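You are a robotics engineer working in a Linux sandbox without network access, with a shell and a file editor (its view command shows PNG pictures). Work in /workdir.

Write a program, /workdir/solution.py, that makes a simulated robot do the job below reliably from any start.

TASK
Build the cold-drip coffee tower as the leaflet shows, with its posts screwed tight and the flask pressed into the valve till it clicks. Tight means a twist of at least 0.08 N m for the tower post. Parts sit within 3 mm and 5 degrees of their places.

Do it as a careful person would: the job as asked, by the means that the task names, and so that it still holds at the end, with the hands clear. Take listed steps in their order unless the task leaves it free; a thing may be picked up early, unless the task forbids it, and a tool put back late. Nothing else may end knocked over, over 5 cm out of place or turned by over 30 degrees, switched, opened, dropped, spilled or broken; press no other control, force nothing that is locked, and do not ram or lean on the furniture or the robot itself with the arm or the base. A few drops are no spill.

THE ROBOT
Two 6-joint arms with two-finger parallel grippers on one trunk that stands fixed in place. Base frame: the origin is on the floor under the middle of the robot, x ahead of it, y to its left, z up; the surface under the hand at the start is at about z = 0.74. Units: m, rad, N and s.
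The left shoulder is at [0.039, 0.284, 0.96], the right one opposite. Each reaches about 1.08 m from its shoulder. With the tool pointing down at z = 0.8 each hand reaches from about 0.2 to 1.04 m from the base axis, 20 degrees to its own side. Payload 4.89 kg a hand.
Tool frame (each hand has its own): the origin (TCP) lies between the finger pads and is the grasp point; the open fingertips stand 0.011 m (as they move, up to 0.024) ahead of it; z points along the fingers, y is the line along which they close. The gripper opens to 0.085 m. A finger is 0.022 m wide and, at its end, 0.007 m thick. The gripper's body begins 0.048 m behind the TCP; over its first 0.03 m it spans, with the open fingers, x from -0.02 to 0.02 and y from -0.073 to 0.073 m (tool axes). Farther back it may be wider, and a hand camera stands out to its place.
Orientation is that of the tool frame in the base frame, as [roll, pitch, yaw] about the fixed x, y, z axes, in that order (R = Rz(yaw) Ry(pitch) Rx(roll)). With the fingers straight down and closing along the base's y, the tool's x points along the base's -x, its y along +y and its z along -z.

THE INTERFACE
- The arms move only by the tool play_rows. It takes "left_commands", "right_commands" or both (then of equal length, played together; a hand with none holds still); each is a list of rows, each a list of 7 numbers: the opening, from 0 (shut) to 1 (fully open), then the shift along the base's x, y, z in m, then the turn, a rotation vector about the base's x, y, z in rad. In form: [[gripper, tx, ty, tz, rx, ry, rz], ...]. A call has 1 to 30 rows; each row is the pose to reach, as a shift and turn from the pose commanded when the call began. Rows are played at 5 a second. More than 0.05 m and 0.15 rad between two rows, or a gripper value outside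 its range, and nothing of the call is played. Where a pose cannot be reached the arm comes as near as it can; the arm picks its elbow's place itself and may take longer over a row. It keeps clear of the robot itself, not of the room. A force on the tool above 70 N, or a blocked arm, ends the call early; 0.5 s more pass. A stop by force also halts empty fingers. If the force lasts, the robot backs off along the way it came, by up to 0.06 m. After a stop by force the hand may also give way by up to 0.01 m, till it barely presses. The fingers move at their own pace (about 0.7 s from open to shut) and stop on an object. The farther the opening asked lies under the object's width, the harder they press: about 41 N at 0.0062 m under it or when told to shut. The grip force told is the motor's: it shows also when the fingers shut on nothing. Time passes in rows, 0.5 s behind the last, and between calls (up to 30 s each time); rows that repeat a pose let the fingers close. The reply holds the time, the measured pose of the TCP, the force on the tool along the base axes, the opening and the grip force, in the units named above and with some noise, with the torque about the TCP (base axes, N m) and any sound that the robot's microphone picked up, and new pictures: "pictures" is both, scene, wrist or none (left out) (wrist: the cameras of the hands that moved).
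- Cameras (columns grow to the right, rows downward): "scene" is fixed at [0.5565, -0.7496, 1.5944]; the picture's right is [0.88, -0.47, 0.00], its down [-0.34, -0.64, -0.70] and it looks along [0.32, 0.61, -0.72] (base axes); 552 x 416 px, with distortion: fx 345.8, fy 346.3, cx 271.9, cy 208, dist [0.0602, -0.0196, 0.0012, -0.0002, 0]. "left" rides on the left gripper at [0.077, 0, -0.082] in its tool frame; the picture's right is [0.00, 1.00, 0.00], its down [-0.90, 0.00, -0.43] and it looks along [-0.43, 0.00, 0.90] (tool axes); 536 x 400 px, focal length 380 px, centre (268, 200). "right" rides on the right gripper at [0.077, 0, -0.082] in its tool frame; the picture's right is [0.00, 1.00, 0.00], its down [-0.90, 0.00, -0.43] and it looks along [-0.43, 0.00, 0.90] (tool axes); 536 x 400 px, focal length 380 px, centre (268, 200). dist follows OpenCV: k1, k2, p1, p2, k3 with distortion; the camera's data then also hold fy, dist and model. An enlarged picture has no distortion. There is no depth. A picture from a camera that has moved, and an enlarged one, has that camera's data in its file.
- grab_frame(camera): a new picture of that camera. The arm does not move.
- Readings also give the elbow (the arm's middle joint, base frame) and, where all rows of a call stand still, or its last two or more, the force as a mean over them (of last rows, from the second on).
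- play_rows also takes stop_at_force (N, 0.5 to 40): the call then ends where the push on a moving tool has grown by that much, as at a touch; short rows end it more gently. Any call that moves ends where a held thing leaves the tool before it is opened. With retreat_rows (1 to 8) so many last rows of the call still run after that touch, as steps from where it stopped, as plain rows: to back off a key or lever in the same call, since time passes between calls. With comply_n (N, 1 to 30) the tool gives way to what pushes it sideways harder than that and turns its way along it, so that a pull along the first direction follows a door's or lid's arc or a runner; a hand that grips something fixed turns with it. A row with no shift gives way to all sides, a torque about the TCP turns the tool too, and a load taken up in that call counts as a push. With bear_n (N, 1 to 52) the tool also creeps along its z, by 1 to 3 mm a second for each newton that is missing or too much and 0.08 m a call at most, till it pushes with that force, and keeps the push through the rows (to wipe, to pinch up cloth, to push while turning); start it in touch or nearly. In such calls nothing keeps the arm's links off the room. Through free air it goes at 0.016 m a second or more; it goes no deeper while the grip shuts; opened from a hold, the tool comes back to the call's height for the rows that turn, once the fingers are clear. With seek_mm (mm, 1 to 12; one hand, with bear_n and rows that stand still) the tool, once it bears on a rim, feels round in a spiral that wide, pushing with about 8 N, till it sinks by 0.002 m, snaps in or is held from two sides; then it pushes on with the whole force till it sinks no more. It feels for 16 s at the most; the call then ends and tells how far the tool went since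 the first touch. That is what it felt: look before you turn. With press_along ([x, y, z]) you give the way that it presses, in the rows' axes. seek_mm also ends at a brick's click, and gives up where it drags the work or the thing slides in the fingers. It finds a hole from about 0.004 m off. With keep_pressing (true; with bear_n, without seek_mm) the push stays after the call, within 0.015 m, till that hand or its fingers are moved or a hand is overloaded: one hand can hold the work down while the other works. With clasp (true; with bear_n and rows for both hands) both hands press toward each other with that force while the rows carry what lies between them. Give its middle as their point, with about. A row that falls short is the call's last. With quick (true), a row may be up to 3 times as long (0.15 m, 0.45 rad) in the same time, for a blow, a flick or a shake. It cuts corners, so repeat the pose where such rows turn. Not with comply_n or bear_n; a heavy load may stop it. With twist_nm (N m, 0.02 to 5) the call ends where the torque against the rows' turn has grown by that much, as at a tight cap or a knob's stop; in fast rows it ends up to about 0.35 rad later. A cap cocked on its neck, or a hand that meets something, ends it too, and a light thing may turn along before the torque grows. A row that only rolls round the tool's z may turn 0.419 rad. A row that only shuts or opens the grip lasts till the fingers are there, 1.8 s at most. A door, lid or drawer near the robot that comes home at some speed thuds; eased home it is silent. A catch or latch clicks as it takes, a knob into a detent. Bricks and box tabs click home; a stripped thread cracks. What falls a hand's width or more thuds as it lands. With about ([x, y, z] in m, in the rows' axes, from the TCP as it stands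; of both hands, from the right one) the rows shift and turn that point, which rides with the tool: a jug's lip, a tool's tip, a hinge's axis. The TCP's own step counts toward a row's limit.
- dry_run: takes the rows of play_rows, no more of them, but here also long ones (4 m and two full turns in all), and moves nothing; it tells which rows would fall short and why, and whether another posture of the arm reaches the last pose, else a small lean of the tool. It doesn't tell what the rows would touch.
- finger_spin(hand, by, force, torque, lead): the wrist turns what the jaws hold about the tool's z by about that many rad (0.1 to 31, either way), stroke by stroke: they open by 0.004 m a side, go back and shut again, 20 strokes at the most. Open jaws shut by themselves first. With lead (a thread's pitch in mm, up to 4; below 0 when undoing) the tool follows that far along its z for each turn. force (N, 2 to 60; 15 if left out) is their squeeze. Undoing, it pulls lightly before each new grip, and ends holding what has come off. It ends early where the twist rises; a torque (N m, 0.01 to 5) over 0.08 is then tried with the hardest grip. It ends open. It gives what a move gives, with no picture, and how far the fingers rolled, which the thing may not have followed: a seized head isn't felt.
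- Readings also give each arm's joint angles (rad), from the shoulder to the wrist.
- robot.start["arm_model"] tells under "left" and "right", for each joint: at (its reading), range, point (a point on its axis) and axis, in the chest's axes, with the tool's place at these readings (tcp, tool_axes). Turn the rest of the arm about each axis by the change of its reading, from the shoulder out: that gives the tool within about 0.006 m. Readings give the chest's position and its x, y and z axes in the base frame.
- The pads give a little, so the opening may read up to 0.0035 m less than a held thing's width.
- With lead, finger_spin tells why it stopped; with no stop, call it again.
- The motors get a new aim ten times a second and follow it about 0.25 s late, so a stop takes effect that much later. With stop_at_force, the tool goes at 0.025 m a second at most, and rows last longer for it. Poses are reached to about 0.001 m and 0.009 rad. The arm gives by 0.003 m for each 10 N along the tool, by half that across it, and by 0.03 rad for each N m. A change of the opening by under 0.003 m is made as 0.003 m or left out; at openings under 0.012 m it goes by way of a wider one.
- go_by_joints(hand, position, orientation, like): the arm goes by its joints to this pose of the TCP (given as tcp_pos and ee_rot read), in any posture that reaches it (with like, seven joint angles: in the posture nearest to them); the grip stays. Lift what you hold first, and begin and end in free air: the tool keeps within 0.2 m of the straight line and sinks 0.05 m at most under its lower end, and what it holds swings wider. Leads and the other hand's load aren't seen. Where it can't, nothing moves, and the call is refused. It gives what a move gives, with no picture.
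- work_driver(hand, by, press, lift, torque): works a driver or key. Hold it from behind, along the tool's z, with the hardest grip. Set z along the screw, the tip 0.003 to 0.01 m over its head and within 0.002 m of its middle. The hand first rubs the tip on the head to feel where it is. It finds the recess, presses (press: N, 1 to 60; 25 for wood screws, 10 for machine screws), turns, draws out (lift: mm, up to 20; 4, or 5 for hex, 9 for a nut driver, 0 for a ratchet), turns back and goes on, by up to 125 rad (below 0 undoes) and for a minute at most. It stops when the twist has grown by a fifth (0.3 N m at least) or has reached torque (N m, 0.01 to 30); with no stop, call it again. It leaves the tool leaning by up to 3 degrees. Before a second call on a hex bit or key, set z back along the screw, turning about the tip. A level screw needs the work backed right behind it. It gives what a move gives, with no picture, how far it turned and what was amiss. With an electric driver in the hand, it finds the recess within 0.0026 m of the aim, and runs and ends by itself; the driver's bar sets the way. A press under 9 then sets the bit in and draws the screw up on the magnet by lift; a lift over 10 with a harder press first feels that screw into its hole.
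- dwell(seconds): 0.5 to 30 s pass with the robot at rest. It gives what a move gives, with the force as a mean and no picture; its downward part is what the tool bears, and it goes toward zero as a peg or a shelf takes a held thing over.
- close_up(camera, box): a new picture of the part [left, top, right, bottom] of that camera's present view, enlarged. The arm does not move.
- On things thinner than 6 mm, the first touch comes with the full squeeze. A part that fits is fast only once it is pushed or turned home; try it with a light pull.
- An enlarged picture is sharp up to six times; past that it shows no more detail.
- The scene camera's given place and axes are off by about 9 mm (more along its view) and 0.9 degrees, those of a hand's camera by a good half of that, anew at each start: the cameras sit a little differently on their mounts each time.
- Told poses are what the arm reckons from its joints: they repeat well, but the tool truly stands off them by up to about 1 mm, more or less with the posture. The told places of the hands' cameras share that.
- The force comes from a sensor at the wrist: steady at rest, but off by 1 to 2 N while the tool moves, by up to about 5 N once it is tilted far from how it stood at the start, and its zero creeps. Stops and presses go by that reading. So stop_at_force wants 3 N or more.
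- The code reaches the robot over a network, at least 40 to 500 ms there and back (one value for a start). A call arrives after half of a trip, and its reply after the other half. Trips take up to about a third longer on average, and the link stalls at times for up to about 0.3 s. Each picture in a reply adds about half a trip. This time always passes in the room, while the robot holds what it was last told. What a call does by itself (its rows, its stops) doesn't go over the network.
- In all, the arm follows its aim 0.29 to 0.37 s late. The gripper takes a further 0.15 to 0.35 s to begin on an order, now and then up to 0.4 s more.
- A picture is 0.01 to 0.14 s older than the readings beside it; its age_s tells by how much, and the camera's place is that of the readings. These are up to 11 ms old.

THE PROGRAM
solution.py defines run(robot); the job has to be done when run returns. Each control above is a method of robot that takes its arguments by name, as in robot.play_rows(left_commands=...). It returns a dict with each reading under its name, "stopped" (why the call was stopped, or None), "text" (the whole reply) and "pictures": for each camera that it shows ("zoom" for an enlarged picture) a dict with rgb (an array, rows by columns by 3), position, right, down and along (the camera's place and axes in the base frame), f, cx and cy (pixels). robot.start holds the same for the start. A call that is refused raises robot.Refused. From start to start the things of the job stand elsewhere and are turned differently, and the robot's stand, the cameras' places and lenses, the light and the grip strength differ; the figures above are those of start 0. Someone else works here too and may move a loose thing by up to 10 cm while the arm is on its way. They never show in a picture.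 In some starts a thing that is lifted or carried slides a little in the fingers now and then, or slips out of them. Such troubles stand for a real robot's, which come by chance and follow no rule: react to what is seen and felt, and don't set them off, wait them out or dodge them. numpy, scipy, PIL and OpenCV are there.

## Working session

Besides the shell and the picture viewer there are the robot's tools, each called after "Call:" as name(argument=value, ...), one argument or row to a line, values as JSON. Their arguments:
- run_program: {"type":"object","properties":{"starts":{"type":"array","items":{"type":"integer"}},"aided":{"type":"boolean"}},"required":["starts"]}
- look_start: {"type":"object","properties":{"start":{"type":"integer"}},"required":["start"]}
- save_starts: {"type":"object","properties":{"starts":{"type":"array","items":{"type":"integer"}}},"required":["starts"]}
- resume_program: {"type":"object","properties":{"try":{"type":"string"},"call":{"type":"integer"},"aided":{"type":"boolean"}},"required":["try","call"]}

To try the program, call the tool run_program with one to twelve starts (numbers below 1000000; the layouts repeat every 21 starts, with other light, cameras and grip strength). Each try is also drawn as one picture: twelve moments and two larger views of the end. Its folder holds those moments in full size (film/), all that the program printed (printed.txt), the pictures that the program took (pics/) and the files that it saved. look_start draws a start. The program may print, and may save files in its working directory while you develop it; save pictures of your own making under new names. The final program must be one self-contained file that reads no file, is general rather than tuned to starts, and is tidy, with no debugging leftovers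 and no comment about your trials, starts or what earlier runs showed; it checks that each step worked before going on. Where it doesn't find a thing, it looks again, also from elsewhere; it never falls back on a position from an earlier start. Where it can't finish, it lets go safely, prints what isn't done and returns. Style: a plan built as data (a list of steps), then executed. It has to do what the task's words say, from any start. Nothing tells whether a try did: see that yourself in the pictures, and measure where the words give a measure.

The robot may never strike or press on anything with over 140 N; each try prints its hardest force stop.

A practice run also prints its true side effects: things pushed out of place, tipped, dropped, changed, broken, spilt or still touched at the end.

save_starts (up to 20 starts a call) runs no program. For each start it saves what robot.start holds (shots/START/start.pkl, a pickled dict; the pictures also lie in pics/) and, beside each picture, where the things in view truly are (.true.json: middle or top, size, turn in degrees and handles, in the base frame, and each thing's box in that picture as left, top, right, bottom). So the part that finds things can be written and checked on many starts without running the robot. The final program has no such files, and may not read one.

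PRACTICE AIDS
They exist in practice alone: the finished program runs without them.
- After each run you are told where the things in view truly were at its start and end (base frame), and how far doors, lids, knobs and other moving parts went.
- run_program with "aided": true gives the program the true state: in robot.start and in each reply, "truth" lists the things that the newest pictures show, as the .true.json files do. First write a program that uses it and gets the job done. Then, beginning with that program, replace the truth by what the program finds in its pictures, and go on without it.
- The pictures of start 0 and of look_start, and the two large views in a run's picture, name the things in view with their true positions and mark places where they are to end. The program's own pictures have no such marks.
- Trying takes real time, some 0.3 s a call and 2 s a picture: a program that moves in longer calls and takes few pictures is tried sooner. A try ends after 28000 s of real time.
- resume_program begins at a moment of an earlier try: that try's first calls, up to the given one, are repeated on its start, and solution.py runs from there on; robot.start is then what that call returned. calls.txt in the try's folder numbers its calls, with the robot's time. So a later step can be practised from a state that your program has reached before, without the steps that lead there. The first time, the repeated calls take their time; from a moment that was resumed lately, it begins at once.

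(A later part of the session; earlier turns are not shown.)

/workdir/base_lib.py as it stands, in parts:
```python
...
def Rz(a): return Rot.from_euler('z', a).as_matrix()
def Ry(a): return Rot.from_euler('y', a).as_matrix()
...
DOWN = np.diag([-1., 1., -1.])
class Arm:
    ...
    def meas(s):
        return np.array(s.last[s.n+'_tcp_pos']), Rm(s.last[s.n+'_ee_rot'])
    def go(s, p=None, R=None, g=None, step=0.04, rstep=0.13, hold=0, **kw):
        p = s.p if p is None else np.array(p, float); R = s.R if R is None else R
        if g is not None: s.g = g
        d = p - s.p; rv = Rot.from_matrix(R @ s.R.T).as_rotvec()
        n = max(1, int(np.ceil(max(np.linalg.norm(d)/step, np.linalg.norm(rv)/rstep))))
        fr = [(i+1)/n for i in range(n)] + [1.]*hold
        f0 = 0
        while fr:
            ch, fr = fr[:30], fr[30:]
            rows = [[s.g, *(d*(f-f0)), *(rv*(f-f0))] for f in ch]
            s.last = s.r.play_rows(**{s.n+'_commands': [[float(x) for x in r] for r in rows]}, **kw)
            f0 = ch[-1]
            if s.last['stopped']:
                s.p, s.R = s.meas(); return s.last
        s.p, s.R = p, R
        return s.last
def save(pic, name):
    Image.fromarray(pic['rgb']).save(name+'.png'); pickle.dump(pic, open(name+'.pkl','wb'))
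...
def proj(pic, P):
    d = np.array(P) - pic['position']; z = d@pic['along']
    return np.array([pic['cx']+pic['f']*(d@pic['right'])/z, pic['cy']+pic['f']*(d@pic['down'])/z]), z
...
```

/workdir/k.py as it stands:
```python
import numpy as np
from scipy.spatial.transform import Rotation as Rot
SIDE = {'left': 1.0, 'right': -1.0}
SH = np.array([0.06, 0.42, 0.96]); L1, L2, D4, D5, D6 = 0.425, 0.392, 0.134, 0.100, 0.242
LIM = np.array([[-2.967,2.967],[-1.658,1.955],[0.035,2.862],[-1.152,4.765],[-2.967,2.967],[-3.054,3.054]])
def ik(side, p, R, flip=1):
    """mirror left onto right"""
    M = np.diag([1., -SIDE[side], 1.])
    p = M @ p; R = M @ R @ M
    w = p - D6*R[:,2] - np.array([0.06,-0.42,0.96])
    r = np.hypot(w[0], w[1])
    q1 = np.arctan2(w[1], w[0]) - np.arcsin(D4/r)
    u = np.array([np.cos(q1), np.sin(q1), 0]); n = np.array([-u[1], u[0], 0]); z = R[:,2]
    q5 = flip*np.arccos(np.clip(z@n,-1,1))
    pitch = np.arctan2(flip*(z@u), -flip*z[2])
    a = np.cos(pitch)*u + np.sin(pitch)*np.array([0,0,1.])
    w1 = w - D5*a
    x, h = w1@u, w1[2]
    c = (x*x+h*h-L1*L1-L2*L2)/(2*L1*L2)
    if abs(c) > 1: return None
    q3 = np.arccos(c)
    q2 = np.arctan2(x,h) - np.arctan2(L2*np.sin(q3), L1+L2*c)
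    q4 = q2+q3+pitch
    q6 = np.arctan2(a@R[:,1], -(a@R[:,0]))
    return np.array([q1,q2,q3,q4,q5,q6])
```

Call:
run_program(
  starts=[0],
  aided=true,
)

```text
start 0: the program ran to its end; ended at 25 s after 24 calls; force stops 0; side effects: none; picture: runs/006_start0/film.png
truly, at the start (base frame, m): weighted tower base middle [0.758, 0.097, 0.752], turned -92.0 degrees; brass finial middle [0.671, -0.321, 0.751], turned -32.0 degrees; brass finial middle [0.794, -0.136, 0.751], turned 18.0 degrees; brass finial middle [0.901, 0.076, 0.751], turned 0.0 degrees; large cup holder middle [0.686, 0.316, 0.747], turned 14.0 degrees; small cup holder middle [0.775, 0.583, 0.747], turned -3.0 degrees; glass carafe middle [0.679, -0.085, 0.79], turned -2.0 degrees; china funnel middle [0.641, -0.194, 0.751], turned 35.0 degrees; grounds cup middle [0.87, -0.302, 0.789], turned 173.0 degrees; drip spreader middle [0.74, -0.367, 0.762], turned -170.0 degrees; drip valve middle [0.83, -0.08, 0.766], turned 63.0 degrees; flask lid middle [0.827, -0.201, 0.75], turned 26.0 degrees; tower post middle [0.893, 0.385, 0.894], turned -110.0 degrees; tower post middle [0.874, 0.334, 0.894], turned -110.0 degrees; tower post middle [0.855, 0.282, 0.894], turned -110.0 degrees; water flask middle [0.571, -0.354, 0.781], turned -107.0 degrees
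truly, at the end (base frame, m): weighted tower base middle [0.758, 0.097, 0.752], turned -92.0 degrees; brass finial middle [0.671, -0.321, 0.751], turned -32.0 degrees; brass finial middle [0.794, -0.136, 0.751], turned 18.0 degrees; brass finial middle [0.901, 0.076, 0.751], turned 0.0 degrees; large cup holder middle [0.686, 0.316, 0.747], turned 14.0 degrees; small cup holder middle [0.775, 0.583, 0.747], turned -3.0 degrees; glass carafe middle [0.679, -0.085, 0.79], turned -2.0 degrees; china funnel middle [0.641, -0.194, 0.751], turned 35.0 degrees; grounds cup middle [0.87, -0.302, 0.789], turned 173.0 degrees; drip spreader middle [0.74, -0.367, 0.762], turned -170.0 degrees; drip valve middle [0.83, -0.08, 0.766], turned 63.0 degrees; flask lid middle [0.827, -0.201, 0.75], turned 26.0 degrees; tower post middle [0.874, 0.334, 0.894], turned -110.0 degrees; tower post middle [0.855, 0.282, 0.894], turned -110.0 degrees; water flask middle [0.571, -0.354, 0.781], turned -107.0 degrees; flask block middle [0.74, -0.27, 0.752], turned -90.0 degrees
 0.9  -0.3   0.85] [-0.02  1.21  1.42  4.13  1.55 -0.  ] every row is in reach ['stopped', 'text', 'every row is in reach', 'truth', 'pictures']
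[ 0.7  -0.3   0.95] [-0.04  0.81  2.13  4.44  1.54 -0.  ] every row is in reach ['stopped', 'text', 'every row is in reach', 'truth', 'pictures']
[ 1.   -0.3   1.05] None right hand would fall short: row 1 (row 1: joint 3 at its end (1 is at the shoulder); short by 0.092 m and 0.0 rad; no clear posture reaches the last pose from here) ['stopped', 'text', 'right hand would fall short', 'truth', 'pictures']
[ 0.9  -0.3   1.05] [-0.02  1.01  0.28  1.29  1.57 -0.02] every row is in reach ['stopped', 'text', 'every row is in reach', 'truth', 'pictures']
[ 0.7 -0.3  0.7] [-0.02  0.8   1.71  2.5   1.57 -0.02] every row is in reach ['stopped', 'text', 'every row is in reach', 'truth', 'pictures']
time_s: 4.2
left_tcp_pos: [0.644, 0.1929, 1.0282]
left_ee_rot: [3.142, 0.0, 3.142]
left_ft_force: [-0.1, 0.3, 0.1]
left_ft_torque: [-0.05, -0.01, 0.01]
left_gripper_width: 0.0853
left_grasp_force: 0.0
left_joint angles: [0.155, 0.316, 0.0, 1.497, 1.812, 1.571, 0.155]
left_elbow: [0.1889, 0.393, 1.3639]
right_tcp_pos: [0.8958, -0.3798, 1.094]
right_ee_rot: [3.142, 0.002, -3.141]
right_ft_force: [-0.2, 0.3, 0.1]
right_ft_torque: [-0.04, -0.02, 0.0]
right_gripper_width: 0.0853
right_grasp_force: 0.0
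right_joint angles: [-0.113, 1.082, 0.0, 0.023, 1.107, 1.571, -0.113]
right_elbow: [0.434, -0.455, 1.159]
right hand out of reach, approached as far as the arm can: row 10 (row 10: joint 3 at its end (1 is at the shoulder); short by 0.01 m and 0.0 rad)
right joints allow a turn about the tool's z of: [3.142, -2.793]
chest position: [0.0, -0.0, 0.9599]
chest axes: [[1.0, 0.0, 0.0], [0.0, 1.0, 0.0], [0.0, 0.0, 1.0]] None
[0.856, -0.3799, 1.0939] [3.142, 0.0, -3.141]
[ 0.757628 -0.368486  1.148682] [[-0.8844      0.32447268 -0.3356    ]
 [ 0.4668      0.61474644 -0.6358    ]
 [-0.         -0.7189596  -0.6951    ]]
None [0.7004, -0.4201, 1.0999] [-2.344, 0.003, 2.661] 0.0853 [0.028, 0.606, 0.0, 0.953, 1.1, 2.248, 0.674]
None [0.7001, -0.4198, 1.0998] [-3.138, 0.805, 1.087] 0.0853 [0.028, 0.614, 0.0, 0.941, 1.08, 2.248, 2.253]
None [0.7001, -0.4199, 1.0998] [-3.138, 0.805, 1.087] 0.0473 [0.028, 0.614, 0.0, 0.941, 1.08, 2.248, 2.253]
None [0.7001, -0.4199, 1.0998] [-3.138, 0.805, 1.087] 0.0132 [0.028, 0.614, 0.0, 0.941, 1.08, 2.248, 2.253]
None [0.7001, -0.4198, 1.0998] [-3.138, 0.805, 1.087] 0.0 [0.028, 0.614, 0.0, 0.941, 1.08, 2.248, 2.253]
```

```bash
cd /workdir; d=runs/006_start0; head -7 $d/printed.txt | cut -c1-400; python3 - <<'E'
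from base_lib import *
import cv2
out=[]
for k in [0,1,2,3,4]:
    q=pickle.load(open(f'runs/006_start0/g{k}.pkl','rb')); p,R=q['tcp']
    im=cv2.resize(np.clip((q['rgb']/255.)**0.6*255,0,255).astype(np.uint8),None,fx=1.5,fy=1.5,interpolation=cv2.INTER_CUBIC)
    ax=0 if k==0 else 1
    for a in range(-100,101,20):
        for z in range(-140,41,20):
            (u,v),_=proj(q,p+R[:,ax]*a/1e3+R[:,2]*z/1e3)
            cv2.circle(im,(int(u*1.5),int(v*1.5)),4 if a==0 and z==0 else 1,(255,0,0) if a and z else (0,255,0),-1)
    out.append(im)
Image.fromarray(np.vstack([np.hstack(out[:2]),np.hstack(out[2:4])])).save('v/a.png')
E
```

```text
[ 0.507 -0.39   0.864] [-0.48  0.43  2.76  3.95  1.14 -0.41] every row is in reach ['stopped', 'text', 'every row is in reach', 'truth', 'pictures']
[ 0.659 -0.239  0.868] [-0.17  0.52  2.21  3.33  0.93 -0.71] every row is in reach ['stopped', 'text', 'every row is in reach', 'truth', 'pictures']
[ 0.62  -0.193  1.184] [-0.23  0.15  1.54  1.26  0.5  -2.06] every row is in reach ['stopped', 'text', 'every row is in reach', 'truth', 'pictures']
[ 0.7  -0.3   0.76] [-0.02  0.69  1.7   2.39  1.57 -0.02] every row is in reach ['stopped', 'text', 'every row is in reach', 'truth', 'pictures']
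[ 0.7  -0.3   0.76] [-0.03  0.71  2.02  3.23  1.56 -0.02] every row is in reach ['stopped', 'text', 'every row is in reach', 'truth', 'pictures']
[ 0.7  -0.3   0.76] [-0.03  0.91  2.11  3.92  1.55 -0.02] every row is in reach ['stopped', 'text', 'every row is in reach', 'truth', 'pictures']
[ 0.9  -0.3   0.85] [-0.02  1.21  1.42  4.13  1.55 -0.  ] every row is in reach ['stopped', 'text', 'every row is in reach', 'truth', 'pictures']
```

View /workdir/v/a.png

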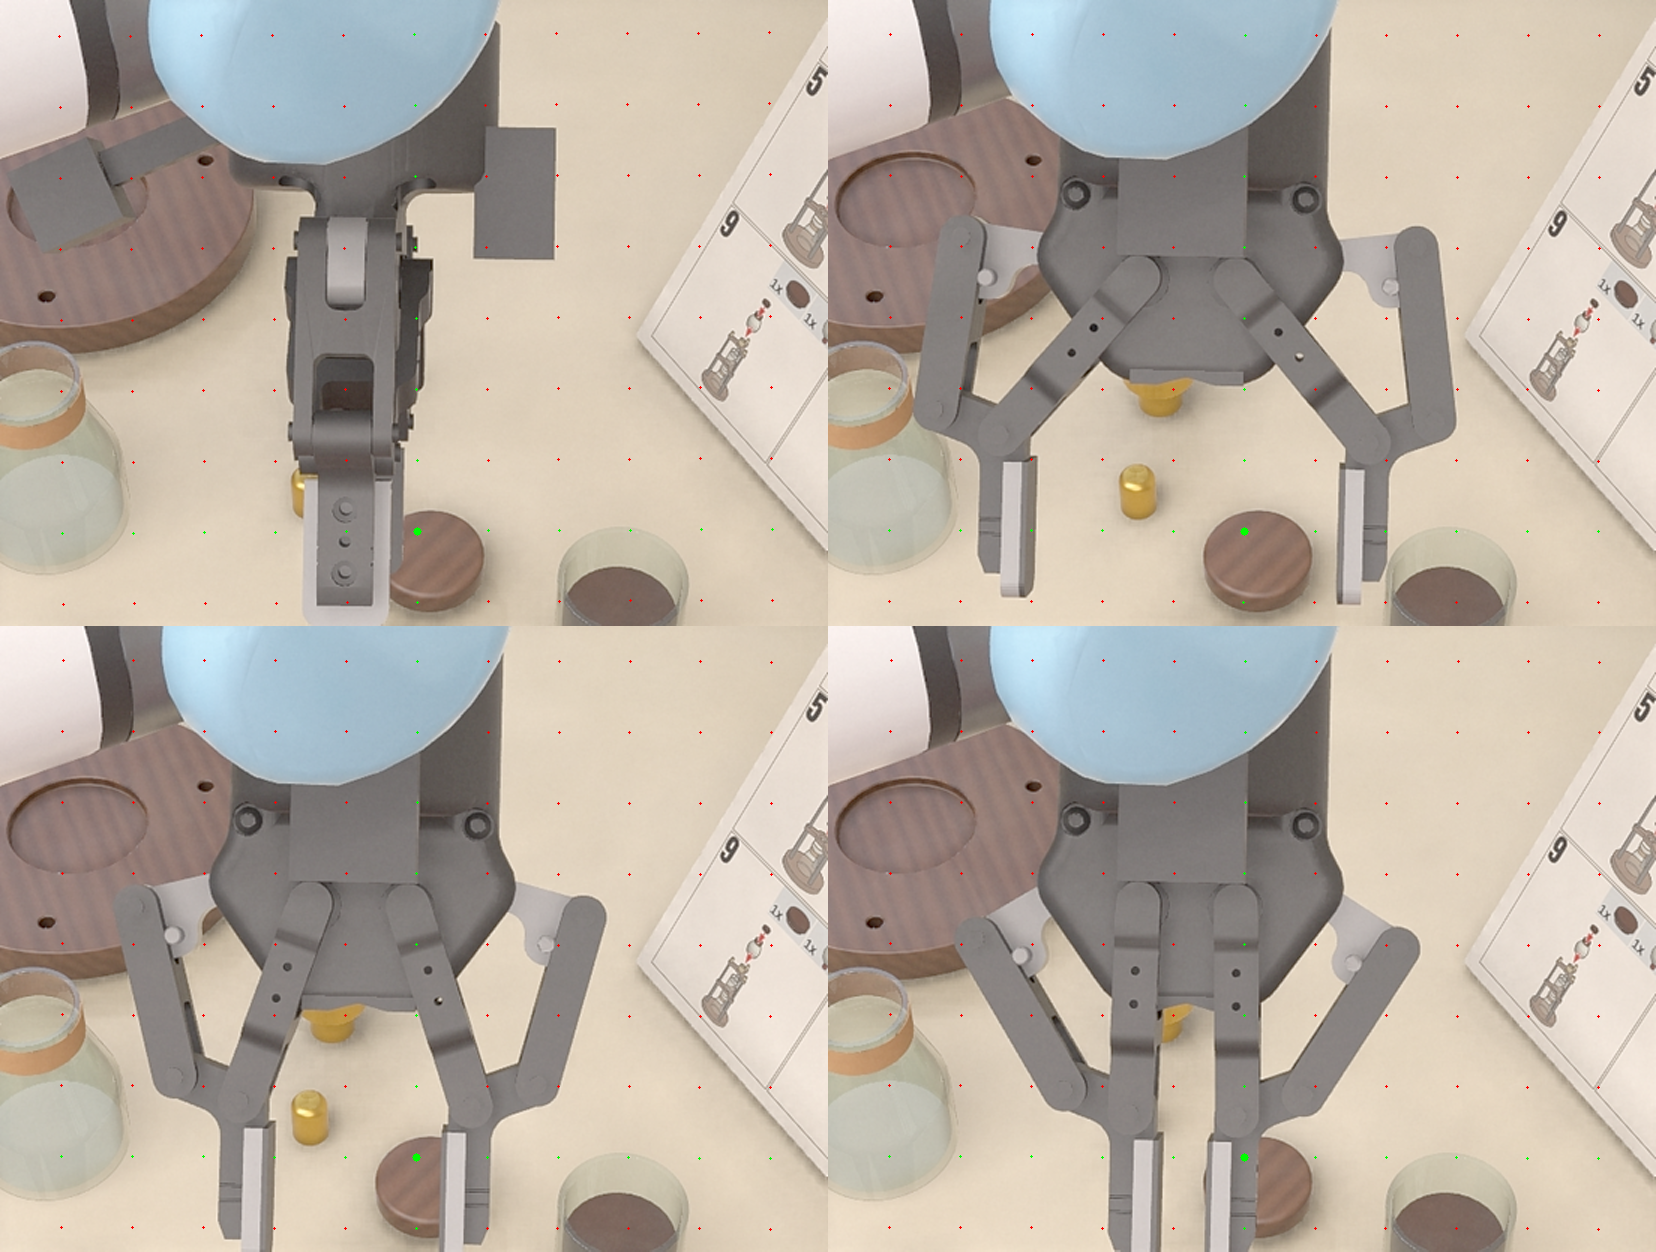

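```bash
cd /workdir
python3 - <<'E'
s=open('/workdir/base_lib.py').read()
s=s.replace("""            if s.last['stopped']:
                s.p, s.R = s.meas(); return s.last""","""            short = [k for k in s.last if 'reach' in k]
            if s.last['stopped'] or short:
                if short: print('SHORT', short, s.last[short[0]])
                s.p, s.R = s.meas(); return s.last""")
s+='''
def brief(A, tag=''):
    r=A.last; n=A.n
    extra=[l for l in r['text'].split('\\n') if not l.startswith(('left_','right_','chest','time_s')) and 'allow a turn' not in l]
    print(f"{tag:10s} t={r['time_s']} p={r[n+'_tcp_pos']} rot={r[n+'_ee_rot']} F={r[n+'_ft_force']} T={r[n+'_ft_torque']} w={r[n+'_gripper_width']} g={r[n+'_grasp_force']}", r['stopped'] or '', extra or '')
def truth(r, name):
    return [(t['centre'],t['yaw'],t['tilt']) for t in r['truth'] if t['name']==name]
def sync(A, r):
    A.last=r; A.p,A.R=A.meas()
'''
open('/workdir/base_lib.py','w').write(s)
E
cat > exp1.py <<'E'
def run(robot):
    R = Arm(robot,'right'); L = Arm(robot,'left')
    R.go([0.5,-0.4,1.1])
    B=np.array([0.758,0.097,0])
    L.go(B+[0,0,0.83],DOWN,g=0.045/0.085,hold=3); brief(L,'above')
    L.go(B+[0,0,0.77],step=0.003,stop_at_force=4); brief(L,'touch')
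    L.go(L.p+[0,0,0.0025],hold=4); brief(L,'up')
    for w in [0.054,0.058,0.062,0.068]:
        L.go(g=w/0.085,hold=6); brief(L,f'w{w}')
    L.go(L.p+[-0.03,0,0],step=0.005); brief(L,'drag'); print(truth(L.last,'weighted tower base'))
    L.go(L.p+[-0.03,0,0],step=0.005,pictures='both'); brief(L,'drag'); print(truth(L.last,'weighted tower base'))
    L.go(R=Rz(0.6)@DOWN,rstep=0.05,pictures='both'); brief(L,'turn'); print(truth(L.last,'weighted tower base'))
    L.go(L.p+[0,0,0.01],step=0.002,hold=4,pictures='both'); brief(L,'lift'); print(truth(L.last,'weighted tower base'))
    L.go(L.p-[0,0,0.01],step=0.002,hold=4,stop_at_force=25); brief(L,'down')
    L.go(g=0.045/0.085,hold=6); L.go(L.p+[0,0,0.1],pictures='both'); print(truth(L.last,'weighted tower base'))
    L.go([0.6,0.3,1.05],DOWN,g=1)
E
cat base_lib.py k.py exp1.py > solution.py
```

```text
(no output)
```

Call:
run_program(
  starts=[0],
  aided=true,
)

```text
start 0: the program ran to its end; ended at 39 s after 16 calls; force stops 0; side effects: none; picture: runs/007_start0/film.png
truly, at the start (base frame, m): weighted tower base middle [0.758, 0.097, 0.752], turned -92.0 degrees; brass finial middle [0.671, -0.321, 0.751], turned -32.0 degrees; brass finial middle [0.794, -0.136, 0.751], turned 18.0 degrees; brass finial middle [0.901, 0.076, 0.751], turned 0.0 degrees; large cup holder middle [0.686, 0.316, 0.747], turned 14.0 degrees; small cup holder middle [0.775, 0.583, 0.747], turned -3.0 degrees; glass carafe middle [0.679, -0.085, 0.79], turned -2.0 degrees; china funnel middle [0.641, -0.194, 0.751], turned 35.0 degrees; grounds cup middle [0.87, -0.302, 0.789], turned 173.0 degrees; drip spreader middle [0.74, -0.367, 0.762], turned -170.0 degrees; drip valve middle [0.83, -0.08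, 0.766], turned 63.0 degrees; flask lid middle [0.827, -0.201, 0.75], turned 26.0 degrees; tower post middle [0.893, 0.385, 0.894], turned -110.0 degrees; tower post middle [0.874, 0.334, 0.894], turned -110.0 degrees; tower post middle [0.855, 0.282, 0.894], turned -110.0 degrees; water flask middle [0.571, -0.354, 0.781], turned -107.0 degrees
truly, at the end (base frame, m): weighted tower base middle [0.758, 0.097, 0.752], turned -92.0 degrees; brass finial middle [0.671, -0.321, 0.751], turned -32.0 degrees; brass finial middle [0.794, -0.136, 0.751], turned 18.0 degrees; brass finial middle [0.901, 0.076, 0.751], turned 0.0 degrees; large cup holder middle [0.686, 0.316, 0.747], turned 14.0 degrees; small cup holder middle [0.775, 0.583, 0.747], turned -3.0 degrees; glass carafe middle [0.679, -0.085, 0.79], turned -2.0 degrees; china funnel middle [0.641, -0.194, 0.751], turned 35.0 degrees; grounds cup middle [0.87, -0.302, 0.789], turned 173.0 degrees; drip spreader middle [0.74, -0.367, 0.762], turned -170.0 degrees; drip valve middle [0.83, -0.08, 0.766], turned 63.0 degrees; flask lid middle [0.827, -0.201, 0.75], turned 26.0 degrees; tower post middle [0.893, 0.385, 0.894], turned -110.0 degrees; tower post middle [0.874, 0.334, 0.894], turned -110.0 degrees; tower post middle [0.855, 0.282, 0.894], turned -110.0 degrees; water flask middle [0.571, -0.354, 0.781], turned -107.0 degrees
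above      t=4.0 p=[0.7578, 0.0969, 0.8297] rot=[3.142, 0.0, 3.14] F=[0.4, 0.3, -0.4] T=[-0.04, 0.07, -0.01] w=0.0451 g=0.0  
touch      t=8.4 p=[0.7577, 0.0969, 0.7793] rot=[3.14, 0.0, 3.14] F=[-0.6, 0.3, 0.9] T=[-0.07, -0.08, 0.0] w=0.0451 g=0.4 stopped in row 19 (left hand): the force on the tool changed by as much as was asked; the commanded pose now lies on the row's line, as far along as the tool got ["stopped in row 19 (left hand): the force on the tool changed by as much as was asked; the commanded pose now lies on the row's line, as far along as the tool got"]
up         t=10.1 p=[0.7579, 0.0969, 0.7813] rot=[3.142, 0.0, 3.14] F=[-0.1, 0.3, -0.7] T=[-0.04, -0.01, -0.01] w=0.0451 g=0.1  
w0.054     t=12.6 p=[0.758, 0.0971, 0.7822] rot=[3.142, 0.0, 3.14] F=[-0.3, 0.2, -0.8] T=[-0.05, -0.03, 0.0] w=0.0544 g=0.1  
w0.058     t=14.7 p=[0.7579, 0.0969, 0.7814] rot=[3.142, 0.0, 3.14] F=[0.4, 0.0, -0.9] T=[0.0, 0.07, 0.0] w=0.0584 g=0.1  
w0.062     t=16.8 p=[0.7579, 0.0968, 0.7814] rot=[3.142, 0.0, 3.14] F=[0.4, 0.2, -0.6] T=[-0.03, 0.07, 0.0] w=0.0624 g=0.1  
w0.068     t=19.3 p=[0.7579, 0.0968, 0.7814] rot=[3.142, 0.0, 3.14] F=[0.6, 0.1, -0.9] T=[-0.02, 0.1, 0.0] w=0.0685 g=0.0  
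drag       t=21.4 p=[0.728, 0.0967, 0.7815] rot=[3.142, 0.0, 3.14] F=[0.5, -0.1, -0.1] T=[0.01, 0.1, 0.0] w=0.0685 g=0.0  
[([0.758, 0.097, 0.752], -92.0, 0)]
drag       t=23.5 p=[0.6984, 0.0973, 0.7817] rot=[3.142, 0.0, 3.14] F=[0.6, 0.1, 0.3] T=[-0.02, 0.1, 0.0] w=0.0685 g=0.1  
[([0.758, 0.097, 0.752], -92.0, 0)]
turn       t=26.9 p=[0.6982, 0.0971, 0.7817] rot=[3.14, 0.0, -2.539] F=[1.2, 0.5, -0.7] T=[-0.06, 0.18, 0.0] w=0.0685 g=0.0  
[([0.758, 0.097, 0.752], -92.0, 0)]
lift       t=29.7 p=[0.6983, 0.0971, 0.7917] rot=[3.14, 0.0, -2.539] F=[0.2, 0.2, -0.8] T=[-0.01, 0.03, -0.01] w=0.0685 g=0.1  
[([0.758, 0.097, 0.752], -92.0, 0)]
down       t=32.5 p=[0.698, 0.097, 0.7823] rot=[3.14, 0.0, -2.539] F=[0.6, 0.4, -0.8] T=[-0.07, 0.1, 0.01] w=0.0685 g=0.0  
[([0.758, 0.097, 0.752], -92.0, 0)]
```

```bash
cd /workdir; cat $(ls -d runs/* | tail -1)/printed.txt
```

```text
above      t=4.0 p=[0.7578, 0.0969, 0.8297] rot=[3.142, 0.0, 3.14] F=[0.4, 0.3, -0.4] T=[-0.04, 0.07, -0.01] w=0.0451 g=0.0  
touch      t=8.4 p=[0.7577, 0.0969, 0.7793] rot=[3.14, 0.0, 3.14] F=[-0.6, 0.3, 0.9] T=[-0.07, -0.08, 0.0] w=0.0451 g=0.4 stopped in row 19 (left hand): the force on the tool changed by as much as was asked; the commanded pose now lies on the row's line, as far along as the tool got ["stopped in row 19 (left hand): the force on the tool changed by as much as was asked; the commanded pose now lies on the row's line, as far along as the tool got"]
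up         t=10.1 p=[0.7579, 0.0969, 0.7813] rot=[3.142, 0.0, 3.14] F=[-0.1, 0.3, -0.7] T=[-0.04, -0.01, -0.01] w=0.0451 g=0.1  
w0.054     t=12.6 p=[0.758, 0.0971, 0.7822] rot=[3.142, 0.0, 3.14] F=[-0.3, 0.2, -0.8] T=[-0.05, -0.03, 0.0] w=0.0544 g=0.1  
w0.058     t=14.7 p=[0.7579, 0.0969, 0.7814] rot=[3.142, 0.0, 3.14] F=[0.4, 0.0, -0.9] T=[0.0, 0.07, 0.0] w=0.0584 g=0.1  
w0.062     t=16.8 p=[0.7579, 0.0968, 0.7814] rot=[3.142, 0.0, 3.14] F=[0.4, 0.2, -0.6] T=[-0.03, 0.07, 0.0] w=0.0624 g=0.1  
w0.068     t=19.3 p=[0.7579, 0.0968, 0.7814] rot=[3.142, 0.0, 3.14] F=[0.6, 0.1, -0.9] T=[-0.02, 0.1, 0.0] w=0.0685 g=0.0  
drag       t=21.4 p=[0.728, 0.0967, 0.7815] rot=[3.142, 0.0, 3.14] F=[0.5, -0.1, -0.1] T=[0.01, 0.1, 0.0] w=0.0685 g=0.0  
[([0.758, 0.097, 0.752], -92.0, 0)]
drag       t=23.5 p=[0.6984, 0.0973, 0.7817] rot=[3.142, 0.0, 3.14] F=[0.6, 0.1, 0.3] T=[-0.02, 0.1, 0.0] w=0.0685 g=0.1  
[([0.758, 0.097, 0.752], -92.0, 0)]
turn       t=26.9 p=[0.6982, 0.0971, 0.7817] rot=[3.14, 0.0, -2.539] F=[1.2, 0.5, -0.7] T=[-0.06, 0.18, 0.0] w=0.0685 g=0.0  
[([0.758, 0.097, 0.752], -92.0, 0)]
lift       t=29.7 p=[0.6983, 0.0971, 0.7917] rot=[3.14, 0.0, -2.539] F=[0.2, 0.2, -0.8] T=[-0.01, 0.03, -0.01] w=0.0685 g=0.1  
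[([0.758, 0.097, 0.752], -92.0, 0)]
down       t=32.5 p=[0.698, 0.097, 0.7823] rot=[3.14, 0.0, -2.539] F=[0.6, 0.4, -0.8] T=[-0.07, 0.1, 0.01] w=0.0685 g=0.0  
[([0.758, 0.097, 0.752], -92.0, 0)]
```

```bash
cd /workdir; sed -i 's/r\[.stopped.\] or .., extra or ..)/[e[:150] for e in extra] or "")/' base_lib.py; cat >> base_lib.py <<'E'
def tipz(w): return 0.011+np.sqrt(0.05715**2-(w/2-0.0057)**2)-0.0437
E
cat > exp1.py <<'E'
def run(robot):
    R = Arm(robot,'right'); L = Arm(robot,'left')
    R.go([0.5,-0.4,1.1])
    B=np.array([0.758,0.097,0])
    L.go(B+[0,0,0.80],DOWN,g=0.052/0.085,hold=3); brief(L,'above')
    L.go(B+[0,0,0.77],step=0.002,stop_at_force=4); brief(L,'touch')
    z=L.p[2]-tipz(0.052)+0.0006
    for w in [0.058,0.061,0.064,0.067]:
        L.go([*L.p[:2],z+tipz(min(w,0.061))],g=w/0.085,hold=6); brief(L,f'w{w}')
    L.go(L.p+[-0.03,0,0],step=0.005); brief(L,'drag'); print(truth(L.last,'weighted tower base'))
    L.go(L.p+[-0.03,0,0],step=0.005,pictures='both'); brief(L,'drag'); print(truth(L.last,'weighted tower base'))
    L.go(R=Rz(0.6)@DOWN,rstep=0.05,pictures='both'); brief(L,'turn'); print(truth(L.last,'weighted tower base'))
    L.go(g=0.045/0.085,p=L.p+[0,0,0.004],hold=6); L.go(L.p+[0,0,0.1],pictures='both'); print(truth(L.last,'weighted tower base'))
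    L.go([0.6,0.3,1.05],DOWN,g=1)
E
cat base_lib.py k.py exp1.py > solution.py
```

```text
(no output)
```

Call:
run_program(
  starts=[0],
  aided=true,
)

```text
start 0: the program ran to its end; ended at 29 s after 13 calls; force stops 0; side effects: none; picture: runs/008_start0/film.png
truly, at the start (base frame, m): weighted tower base middle [0.758, 0.097, 0.752], turned -92.0 degrees; brass finial middle [0.671, -0.321, 0.751], turned -32.0 degrees; brass finial middle [0.794, -0.136, 0.751], turned 18.0 degrees; brass finial middle [0.901, 0.076, 0.751], turned 0.0 degrees; large cup holder middle [0.686, 0.316, 0.747], turned 14.0 degrees; small cup holder middle [0.775, 0.583, 0.747], turned -3.0 degrees; glass carafe middle [0.679, -0.085, 0.79], turned -2.0 degrees; china funnel middle [0.641, -0.194, 0.751], turned 35.0 degrees; grounds cup middle [0.87, -0.302, 0.789], turned 173.0 degrees; drip spreader middle [0.74, -0.367, 0.762], turned -170.0 degrees; drip valve middle [0.83, -0.08, 0.766], turned 63.0 degrees; flask lid middle [0.827, -0.201, 0.75], turned 26.0 degrees; tower post middle [0.893, 0.385, 0.894], turned -110.0 degrees; tower post middle [0.874, 0.334, 0.894], turned -110.0 degrees; tower post middle [0.855, 0.282, 0.894], turned -110.0 degrees; water flask middle [0.571, -0.354, 0.781], turned -107.0 degrees
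truly, at the end (base frame, m): weighted tower base middle [0.754, 0.097, 0.752], turned -91.0 degrees; brass finial middle [0.671, -0.321, 0.751], turned -32.0 degrees; brass finial middle [0.794, -0.136, 0.751], turned 18.0 degrees; brass finial middle [0.901, 0.076, 0.751], turned 0.0 degrees; large cup holder middle [0.686, 0.316, 0.747], turned 14.0 degrees; small cup holder middle [0.775, 0.583, 0.747], turned -3.0 degrees; glass carafe middle [0.679, -0.085, 0.79], turned -2.0 degrees; china funnel middle [0.641, -0.194, 0.751], turned 35.0 degrees; grounds cup middle [0.87, -0.302, 0.789], turned 173.0 degrees; drip spreader middle [0.74, -0.367, 0.762], turned -170.0 degrees; drip valve middle [0.83, -0.08, 0.766], turned 63.0 degrees; flask lid middle [0.827, -0.201, 0.75], turned 26.0 degrees; tower post middle [0.893, 0.385, 0.894], turned -110.0 degrees; tower post middle [0.874, 0.334, 0.894], turned -110.0 degrees; tower post middle [0.855, 0.282, 0.894], turned -110.0 degrees; water flask middle [0.571, -0.354, 0.781], turned -107.0 degrees
above      t=4.0 p=[0.7582, 0.0969, 0.7996] rot=[3.142, 0.0, 3.14] F=[0.3, 0.1, -0.4] T=[-0.03, 0.06, -0.01] w=0.0525 g=0.0 
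touch      t=7.5 p=[0.7578, 0.0968, 0.7782] rot=[3.142, 0.0, 3.142] F=[0.7, 0.5, 1.1] T=[-0.07, 0.16, 0.0] w=0.0525 g=0.4 ["stopped in row 14 (left hand): the force on the tool changed by as much as was asked; the commanded pose now lies on the row's line, as far along as t"]
w0.058     t=10.0 p=[0.758, 0.0968, 0.7772] rot=[3.14, 0.0, 3.142] F=[0.6, 0.0, 0.6] T=[-0.03, 0.09, 0.01] w=0.0584 g=0.1 
w0.061     t=12.1 p=[0.758, 0.0967, 0.7771] rot=[3.142, 0.0, 3.142] F=[0.6, -0.3, 0.3] T=[-0.07, 0.09, 0.02] w=0.0609 g=0.2 
w0.064     t=14.2 p=[0.7579, 0.0967, 0.7765] rot=[3.142, 0.0, 3.142] F=[0.3, -0.2, -1.3] T=[-0.03, 0.08, 0.01] w=0.0636 g=0.1 
w0.067     t=16.3 p=[0.758, 0.0967, 0.7755] rot=[3.142, -0.001, 3.14] F=[0.8, 0.1, -3.2] T=[-0.04, 0.15, 0.0] w=0.068 g=0.0 
drag       t=18.4 p=[0.7302, 0.0974, 0.7804] rot=[-3.141, 0.005, 3.14] F=[4.5, 1.3, 6.6] T=[0.0, 0.04, -0.08] w=0.068 g=1.9 
[([0.754, 0.097, 0.752], -91.0, 0)]
drag       t=20.5 p=[0.7008, 0.0974, 0.7806] rot=[-3.141, 0.005, 3.14] F=[4.3, 0.4, 5.1] T=[0.12, 0.12, -0.1] w=0.068 g=2.0 
[([0.754, 0.097, 0.752], -91.0, 0)]
turn       t=23.7 p=[0.6993, 0.0978, 0.7805] rot=[-3.141, 0.002, -2.548] F=[1.8, 1.8, 6.3] T=[-0.03, 0.11, -0.1] w=0.068 g=1.8 
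[([0.754, 0.097, 0.752], -91.0, 0)]
[([0.754, 0.097, 0.752], -91.0, 0)]
```

```bash
cd /workdir; cat > exp1.py <<'E'
def run(robot):
    R = Arm(robot,'right'); L = Arm(robot,'left')
    R.go([0.5,-0.4,1.1])
    def base():
        r=robot.grab_frame(camera='scene'); t=truth(r,'weighted tower base'); print(t); return np.array(t[0][0])*[1,1,0]
    B=base()
    for w,N,d,rot in [(0.058,20,[-0.03,0,0],0),(0.058,20,[0,0.02,0],0),(0.062,30,[0,0,0],0.5),(0.058,12,[-0.03,0,0],0),(0.0,20,[-0.04,0,0],0)]:
        print('---',w,N,d,rot)
        L.go(B+[0,0,0.79],DOWN,g=w/0.085,hold=5)
        L.go(B+[0,0,0.77],step=0.002,stop_at_force=4); brief(L,'touch')
        sync(L,L.go(hold=8,bear_n=N)); brief(L,'bear')
        for k in range(2):
            sync(L,L.go(L.p+np.array(d)/2,Rz(rot/2)@L.R,step=0.003,rstep=0.03,bear_n=N)); brief(L,'drag')
        L.go(L.p+[0,0,0.02],hold=2); B=base()
    L.go([0.6,0.3,1.05],DOWN,g=1)
E
cat base_lib.py k.py exp1.py > solution.py
```

```text
(no output)
```

Call:
run_program(
  starts=[0],
  aided=true,
)

```text
start 0: the program ran to its end; ended at 69 s after 38 calls; force stops 0; side effects: none; picture: runs/009_start0/film.png
truly, at the start (base frame, m): weighted tower base middle [0.758, 0.097, 0.752], turned -92.0 degrees; brass finial middle [0.671, -0.321, 0.751], turned -32.0 degrees; brass finial middle [0.794, -0.136, 0.751], turned 18.0 degrees; brass finial middle [0.901, 0.076, 0.751], turned 0.0 degrees; large cup holder middle [0.686, 0.316, 0.747], turned 14.0 degrees; small cup holder middle [0.775, 0.583, 0.747], turned -3.0 degrees; glass carafe middle [0.679, -0.085, 0.79], turned -2.0 degrees; china funnel middle [0.641, -0.194, 0.751], turned 35.0 degrees; grounds cup middle [0.87, -0.302, 0.789],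 turned 173.0 degrees; drip spreader middle [0.74, -0.367, 0.762], turned -170.0 degrees; drip valve middle [0.83, -0.08, 0.766], turned 63.0 degrees; flask lid middle [0.827, -0.201, 0.75], turned 26.0 degrees; tower post middle [0.893, 0.385, 0.894], turned -110.0 degrees; tower post middle [0.874, 0.334, 0.894], turned -110.0 degrees; tower post middle [0.855, 0.282, 0.894], turned -110.0 degrees; water flask middle [0.571, -0.354, 0.781], turned -107.0 degrees
truly, at the end (base frame, m): weighted tower base middle [0.724, 0.098, 0.752], turned -91.0 degrees; brass finial middle [0.671, -0.321, 0.751], turned -32.0 degrees; brass finial middle [0.794, -0.136, 0.751], turned 18.0 degrees; brass finial middle [0.901, 0.076, 0.751], turned 0.0 degrees; large cup holder middle [0.686, 0.316, 0.747], turned 14.0 degrees; small cup holder middle [0.775, 0.583, 0.747], turned -3.0 degrees; glass carafe middle [0.679, -0.085, 0.79], turned -2.0 degrees; china funnel middle [0.641, -0.194, 0.751], turned 35.0 degrees; grounds cup middle [0.87, -0.302, 0.789], turned 173.0 degrees; drip spreader middle [0.74, -0.367, 0.762], turned -170.0 degrees; drip valve middle [0.83, -0.08, 0.766], turned 63.0 degrees; flask lid middle [0.827, -0.201, 0.75], turned 26.0 degrees; tower post middle [0.893, 0.385, 0.894], turned -110.0 degrees; tower post middle [0.874, 0.334, 0.894], turned -110.0 degrees; tower post middle [0.855, 0.282, 0.894], turned -110.0 degrees; water flask middle [0.571, -0.354, 0.781], turned -107.0 degrees
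ool; the commanded pose is now the measured one']
drag       t=27.0 p=[0.7534, 0.1065, 0.7767] rot=[-3.112, 0.003, -3.14] F=[-4.5, -2.8, 21.9] T=[-0.41, 0.29, 0.02] w=0.0571 g=6.0 
[([0.752, 0.098, 0.752], -92.0, 0)]
--- 0.062 30 [0, 0, 0] 0.5
touch      t=32.1 p=[0.7515, 0.1, 0.7812] rot=[3.115, 0.0, 3.142] F=[0.5, 0.8, 0.8] T=[-0.05, 0.06, 0.0] w=0.0619 g=0.1 ["stopped in row 3 (left hand): the force on the tool changed by as much as was asked; the commanded pose now lies on the row's line, as far along as th"]
bear       t=35.2 p=[0.7525, 0.0999, 0.7706] rot=[3.115, 0.005, -3.14] F=[-1.8, 0.5, 16.8] T=[0.12, 0.27, 0.03] w=0.0756 g=8.1 
drag       t=35.9 p=[0.7529, 0.0974, 0.7742] rot=[3.126, 0.005, -3.138] F=[-0.2, 1.1, 2.7] T=[-0.16, 0.14, 0.03] w=0.0636 g=0.0 ['stopped in row 1 (left hand): the held thing left the tool; the commanded pose is now the measured one']
drag       t=39.4 p=[0.7545, 0.0978, 0.7605] rot=[3.122, 0.009, -2.89] F=[1.5, 1.4, 8.3] T=[-0.08, 0.1, -0.05] w=0.068 g=2.1 
[([0.752, 0.098, 0.752], -92.0, 0)]
--- 0.058 12 [-0.03, 0, 0] 0
touch      t=45.1 p=[0.7518, 0.0971, 0.7771] rot=[3.141, -0.002, -3.137] F=[0.7, 0.2, 0.0] T=[-0.06, 0.09, 0.03] w=0.058 g=0.1 ["stopped in row 10 (left hand): the force on the tool changed by as much as was asked; the commanded pose now lies on the row's line, as far along as t"]
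bear       t=47.6 p=[0.7518, 0.0969, 0.777] rot=[3.141, 0.0, -3.137] F=[-3.1, 1.3, 12.1] T=[-0.07, 0.16, 0.02] w=0.0588 g=2.0 
drag       t=50.2 p=[0.7401, 0.098, 0.7772] rot=[3.142, 0.005, -3.14] F=[7.0, 1.2, 8.8] T=[-0.13, -0.02, 0.0] w=0.0584 g=0.0 
drag       t=52.8 p=[0.7257, 0.0977, 0.7772] rot=[-3.14, 0.014, -3.138] F=[8.0, 0.6, 13.0] T=[-0.17, 0.04, 0.0] w=0.0561 g=1.9 
[([0.741, 0.098, 0.752], -91.0, 0)]
--- 0.0 20 [-0.04, 0, 0] 0
touch      t=58.1 p=[0.7365, 0.0981, 0.7818] rot=[-3.142, -0.016, 3.136] F=[0.0, 0.6, -0.2] T=[-0.09, 0.0, 0.02] w=0.0 g=32.8 ["stopped in row 4 (left hand): the force on the tool changed by as much as was asked; the commanded pose now lies on the row's line, as far along as th"]
bear       t=60.6 p=[0.7364, 0.098, 0.7816] rot=[3.14, -0.009, 3.136] F=[-7.2, 2.8, 20.7] T=[0.02, -0.05, 0.01] w=0.0 g=31.3 
drag       t=62.8 p=[0.7231, 0.0983, 0.7814] rot=[-3.141, 0.003, 3.136] F=[13.4, 1.2, 21.1] T=[-0.09, 0.04, 0.01] w=0.0 g=30.8 
drag       t=64.9 p=[0.7047, 0.0977, 0.7814] rot=[-3.138, 0.005, 3.136] F=[16.7, -2.0, 18.5] T=[-0.04, 0.01, -0.03] w=0.0 g=30.6 
[([0.724, 0.098, 0.752], -91.0, 0)]
```

```bash
cd /workdir; cut -c1-260 $(ls -d runs/* | tail -1)/printed.txt | head -14
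```

```text
[([0.758, 0.097, 0.752], -92.0, 0)]
--- 0.058 20 [-0.03, 0, 0] 0
touch      t=7.3 p=[0.7578, 0.0968, 0.7771] rot=[3.14, 0.0, 3.14] F=[0.1, 0.5, 1.2] T=[-0.07, 0.05, 0.01] w=0.0584 g=0.4 ["stopped in row 10 (left hand): the force on the tool changed by as much as was asked; the commanded pose now lies on the row's line, as f
bear       t=10.8 p=[0.7583, 0.0967, 0.7776] rot=[3.142, 0.002, -3.14] F=[-7.0, -0.7, 16.9] T=[0.28, 0.22, 0.02] w=0.0548 g=2.8 
drag       t=12.7 p=[0.7477, 0.0971, 0.775] rot=[-3.136, 0.01, 3.138] F=[9.5, 0.3, 17.2] T=[-0.05, 0.13, 0.01] w=0.058 g=6.2 
drag       t=15.4 p=[0.732, 0.0968, 0.7669] rot=[-3.136, 0.008, 3.136] F=[7.4, -2.2, 9.9] T=[0.02, 0.1, -0.09] w=0.0605 g=3.0 
[([0.752, 0.097, 0.752], -92.0, 0)]
--- 0.058 20 [0, 0.02, 0] 0
touch      t=20.9 p=[0.7517, 0.0969, 0.777] rot=[3.141, -0.004, -3.14] F=[0.6, 0.2, 0.3] T=[-0.05, 0.11, 0.0] w=0.0588 g=0.1 ["stopped in row 10 (left hand): the force on the tool changed by as much as was asked; the commanded pose now lies on the row's line, 
bear       t=23.4 p=[0.7525, 0.0962, 0.7775] rot=[-3.138, 0.003, -3.14] F=[-6.5, 1.6, 25.7] T=[-0.03, 0.26, 0.03] w=0.0561 g=5.7 
drag       t=24.8 p=[0.7535, 0.0991, 0.7777] rot=[-3.129, 0.005, -3.14] F=[0.0, 0.0, 2.5] T=[-0.03, 0.0, -0.02] w=0.0544 g=0.0 ['stopped in row 4 (left hand): the held thing left the tool; the commanded pose is now the measured one']
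drag       t=27.0 p=[0.7534, 0.1065, 0.7767] rot=[-3.112, 0.003, -3.14] F=[-4.5, -2.8, 21.9] T=[-0.41, 0.29, 0.02] w=0.0571 g=6.0 
[([0.752, 0.098, 0.752], -92.0, 0)]
--- 0.062 30 [0, 0, 0] 0.5
```

```bash
cd /workdir; sed -i 's/e\[:150\]/e[:90]/' base_lib.py; cat > exp1.py <<'E'
def run(robot):
    R = Arm(robot,'right'); L = Arm(robot,'left')
    R.go([0.5,-0.4,1.1])
    def base():
        r=robot.grab_frame(camera='scene'); t=truth(r,'weighted tower base'); print(t); return np.array(t[0][0])*[1,1,0]
    B=base()
    for N,d,pitch in [(12,[-0.06,0,0],0),(20,[0.05,0,0],0),(20,[-0.09,0,0],0.3)]:
        print('---',N,d)
        u=np.array(d)/np.linalg.norm(d); Q=Ry(-pitch)@DOWN
        P=B+u*0.018-Q[:,2]*0.024
        L.go(P+[0,0,0.768],Q,g=0,hold=6)
        L.go(P+[0,0,0.75],step=0.002,stop_at_force=4)
        for k in range(3):
            sync(L,L.go(L.p+np.array(d)/3,step=0.004,bear_n=N,press_along=[0,0,-1])); brief(L,'drag')
        L.go(L.p+[0,0,0.02],hold=2); B=base()
    L.go([0.6,0.3,1.05],DOWN,g=1)
E
cat base_lib.py k.py exp1.py > solution.py
```

```text
(no output)
```

Call:
run_program(
  starts=[0],
  aided=true,
)

```text
start 0: the program ran to its end; ended at 39 s after 24 calls; force stops 0; side effects: none; picture: runs/010_start0/film.png
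truly, at the start (base frame, m): weighted tower base middle [0.758, 0.097, 0.752], turned -92.0 degrees; brass finial middle [0.671, -0.321, 0.751], turned -32.0 degrees; brass finial middle [0.794, -0.136, 0.751], turned 18.0 degrees; brass finial middle [0.901, 0.076, 0.751], turned 0.0 degrees; large cup holder middle [0.686, 0.316, 0.747], turned 14.0 degrees; small cup holder middle [0.775, 0.583, 0.747], turned -3.0 degrees; glass carafe middle [0.679, -0.085, 0.79], turned -2.0 degrees; china funnel middle [0.641, -0.194, 0.751], turned 35.0 degrees; grounds cup middle [0.87, -0.302, 0.789], turned 173.0 degrees; drip spreader middle [0.74, -0.367, 0.762], turned -170.0 degrees; drip valve middle [0.83, -0.08, 0.766], turned 63.0 degrees; flask lid middle [0.827, -0.201, 0.75], turned 26.0 degrees; tower post middle [0.893, 0.385, 0.894], turned -110.0 degrees; tower post middle [0.874, 0.334, 0.894], turned -110.0 degrees; tower post middle [0.855, 0.282, 0.894], turned -110.0 degrees; water flask middle [0.571, -0.354, 0.781], turned -107.0 degrees
truly, at the end (base frame, m): weighted tower base middle [0.667, 0.097, 0.752], turned -90.0 degrees; brass finial middle [0.671, -0.321, 0.751], turned -32.0 degrees; brass finial middle [0.794, -0.136, 0.751], turned 18.0 degrees; brass finial middle [0.901, 0.076, 0.751], turned 0.0 degrees; large cup holder middle [0.686, 0.316, 0.747], turned 14.0 degrees; small cup holder middle [0.775, 0.583, 0.747], turned -3.0 degrees; glass carafe middle [0.679, -0.085, 0.79], turned -2.0 degrees; china funnel middle [0.641, -0.194, 0.751], turned 35.0 degrees; grounds cup middle [0.87, -0.302, 0.789], turned 173.0 degrees; drip spreader middle [0.74, -0.367, 0.762], turned -170.0 degrees; drip valve middle [0.83, -0.08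, 0.766], turned 63.0 degrees; flask lid middle [0.827, -0.201, 0.75], turned 26.0 degrees; tower post middle [0.893, 0.385, 0.894], turned -110.0 degrees; tower post middle [0.874, 0.334, 0.894], turned -110.0 degrees; tower post middle [0.855, 0.282, 0.894], turned -110.0 degrees; water flask middle [0.571, -0.354, 0.781], turned -107.0 degrees
[([0.758, 0.097, 0.752], -92.0, 0)]
--- 12 [-0.06, 0, 0]
drag       t=8.9 p=[0.7226, 0.0969, 0.7815] rot=[-3.14, 0.007, 3.142] F=[3.2, 0.5, 10.6] T=[-0.06, 0.06, -0.01] w=0.0 g=30.6 
drag       t=10.8 p=[0.7041, 0.0969, 0.7815] rot=[-3.138, 0.012, -3.142] F=[7.8, -0.7, 12.2] T=[-0.06, 0.01, -0.01] w=0.0 g=31.5 
drag       t=12.7 p=[0.6827, 0.0966, 0.7816] rot=[-3.14, 0.009, 3.141] F=[5.4, -0.8, 11.9] T=[-0.04, 0.21, 0.01] w=0.0 g=30.7 
[([0.707, 0.097, 0.752], -90.0, 0)]
--- 20 [0.05, 0, 0]
drag       t=19.8 p=[0.7345, 0.0964, 0.7814] rot=[3.138, -0.011, 3.14] F=[-16.1, 1.8, 18.8] T=[0.01, 0.11, 0.01] w=0.0 g=31.0 
drag       t=21.5 p=[0.7565, 0.0967, 0.7812] rot=[3.138, -0.002, 3.14] F=[-4.5, 2.3, 19.5] T=[0.01, -0.01, 0.01] w=0.0 g=30.6 
drag       t=23.2 p=[0.7734, 0.0962, 0.7816] rot=[3.14, -0.002, 3.14] F=[-2.1, 1.0, 19.7] T=[-0.06, 0.05, 0.02] w=0.0 g=30.8 
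[([0.747, 0.097, 0.752], -90.0, 0)]
--- 20 [-0.09, 0, 0]
drag       t=30.6 p=[0.696, 0.0982, 0.7835] rot=[-3.134, 0.309, -3.138] F=[8.6, -1.1, 20.4] T=[0.13, -0.15, 0.1] w=0.0 g=30.6 
drag       t=32.9 p=[0.6664, 0.0979, 0.7836] rot=[-3.134, 0.31, 3.141] F=[10.6, -0.4, 21.3] T=[0.07, -0.17, -0.02] w=0.0 g=30.9 
drag       t=35.2 p=[0.6379, 0.098, 0.7838] rot=[-3.134, 0.314, -3.138] F=[13.1, 0.2, 18.7] T=[0.0, -0.41, -0.01] w=0.0 g=31.2 
[([0.667, 0.097, 0.752], -90.0, 0)]
```

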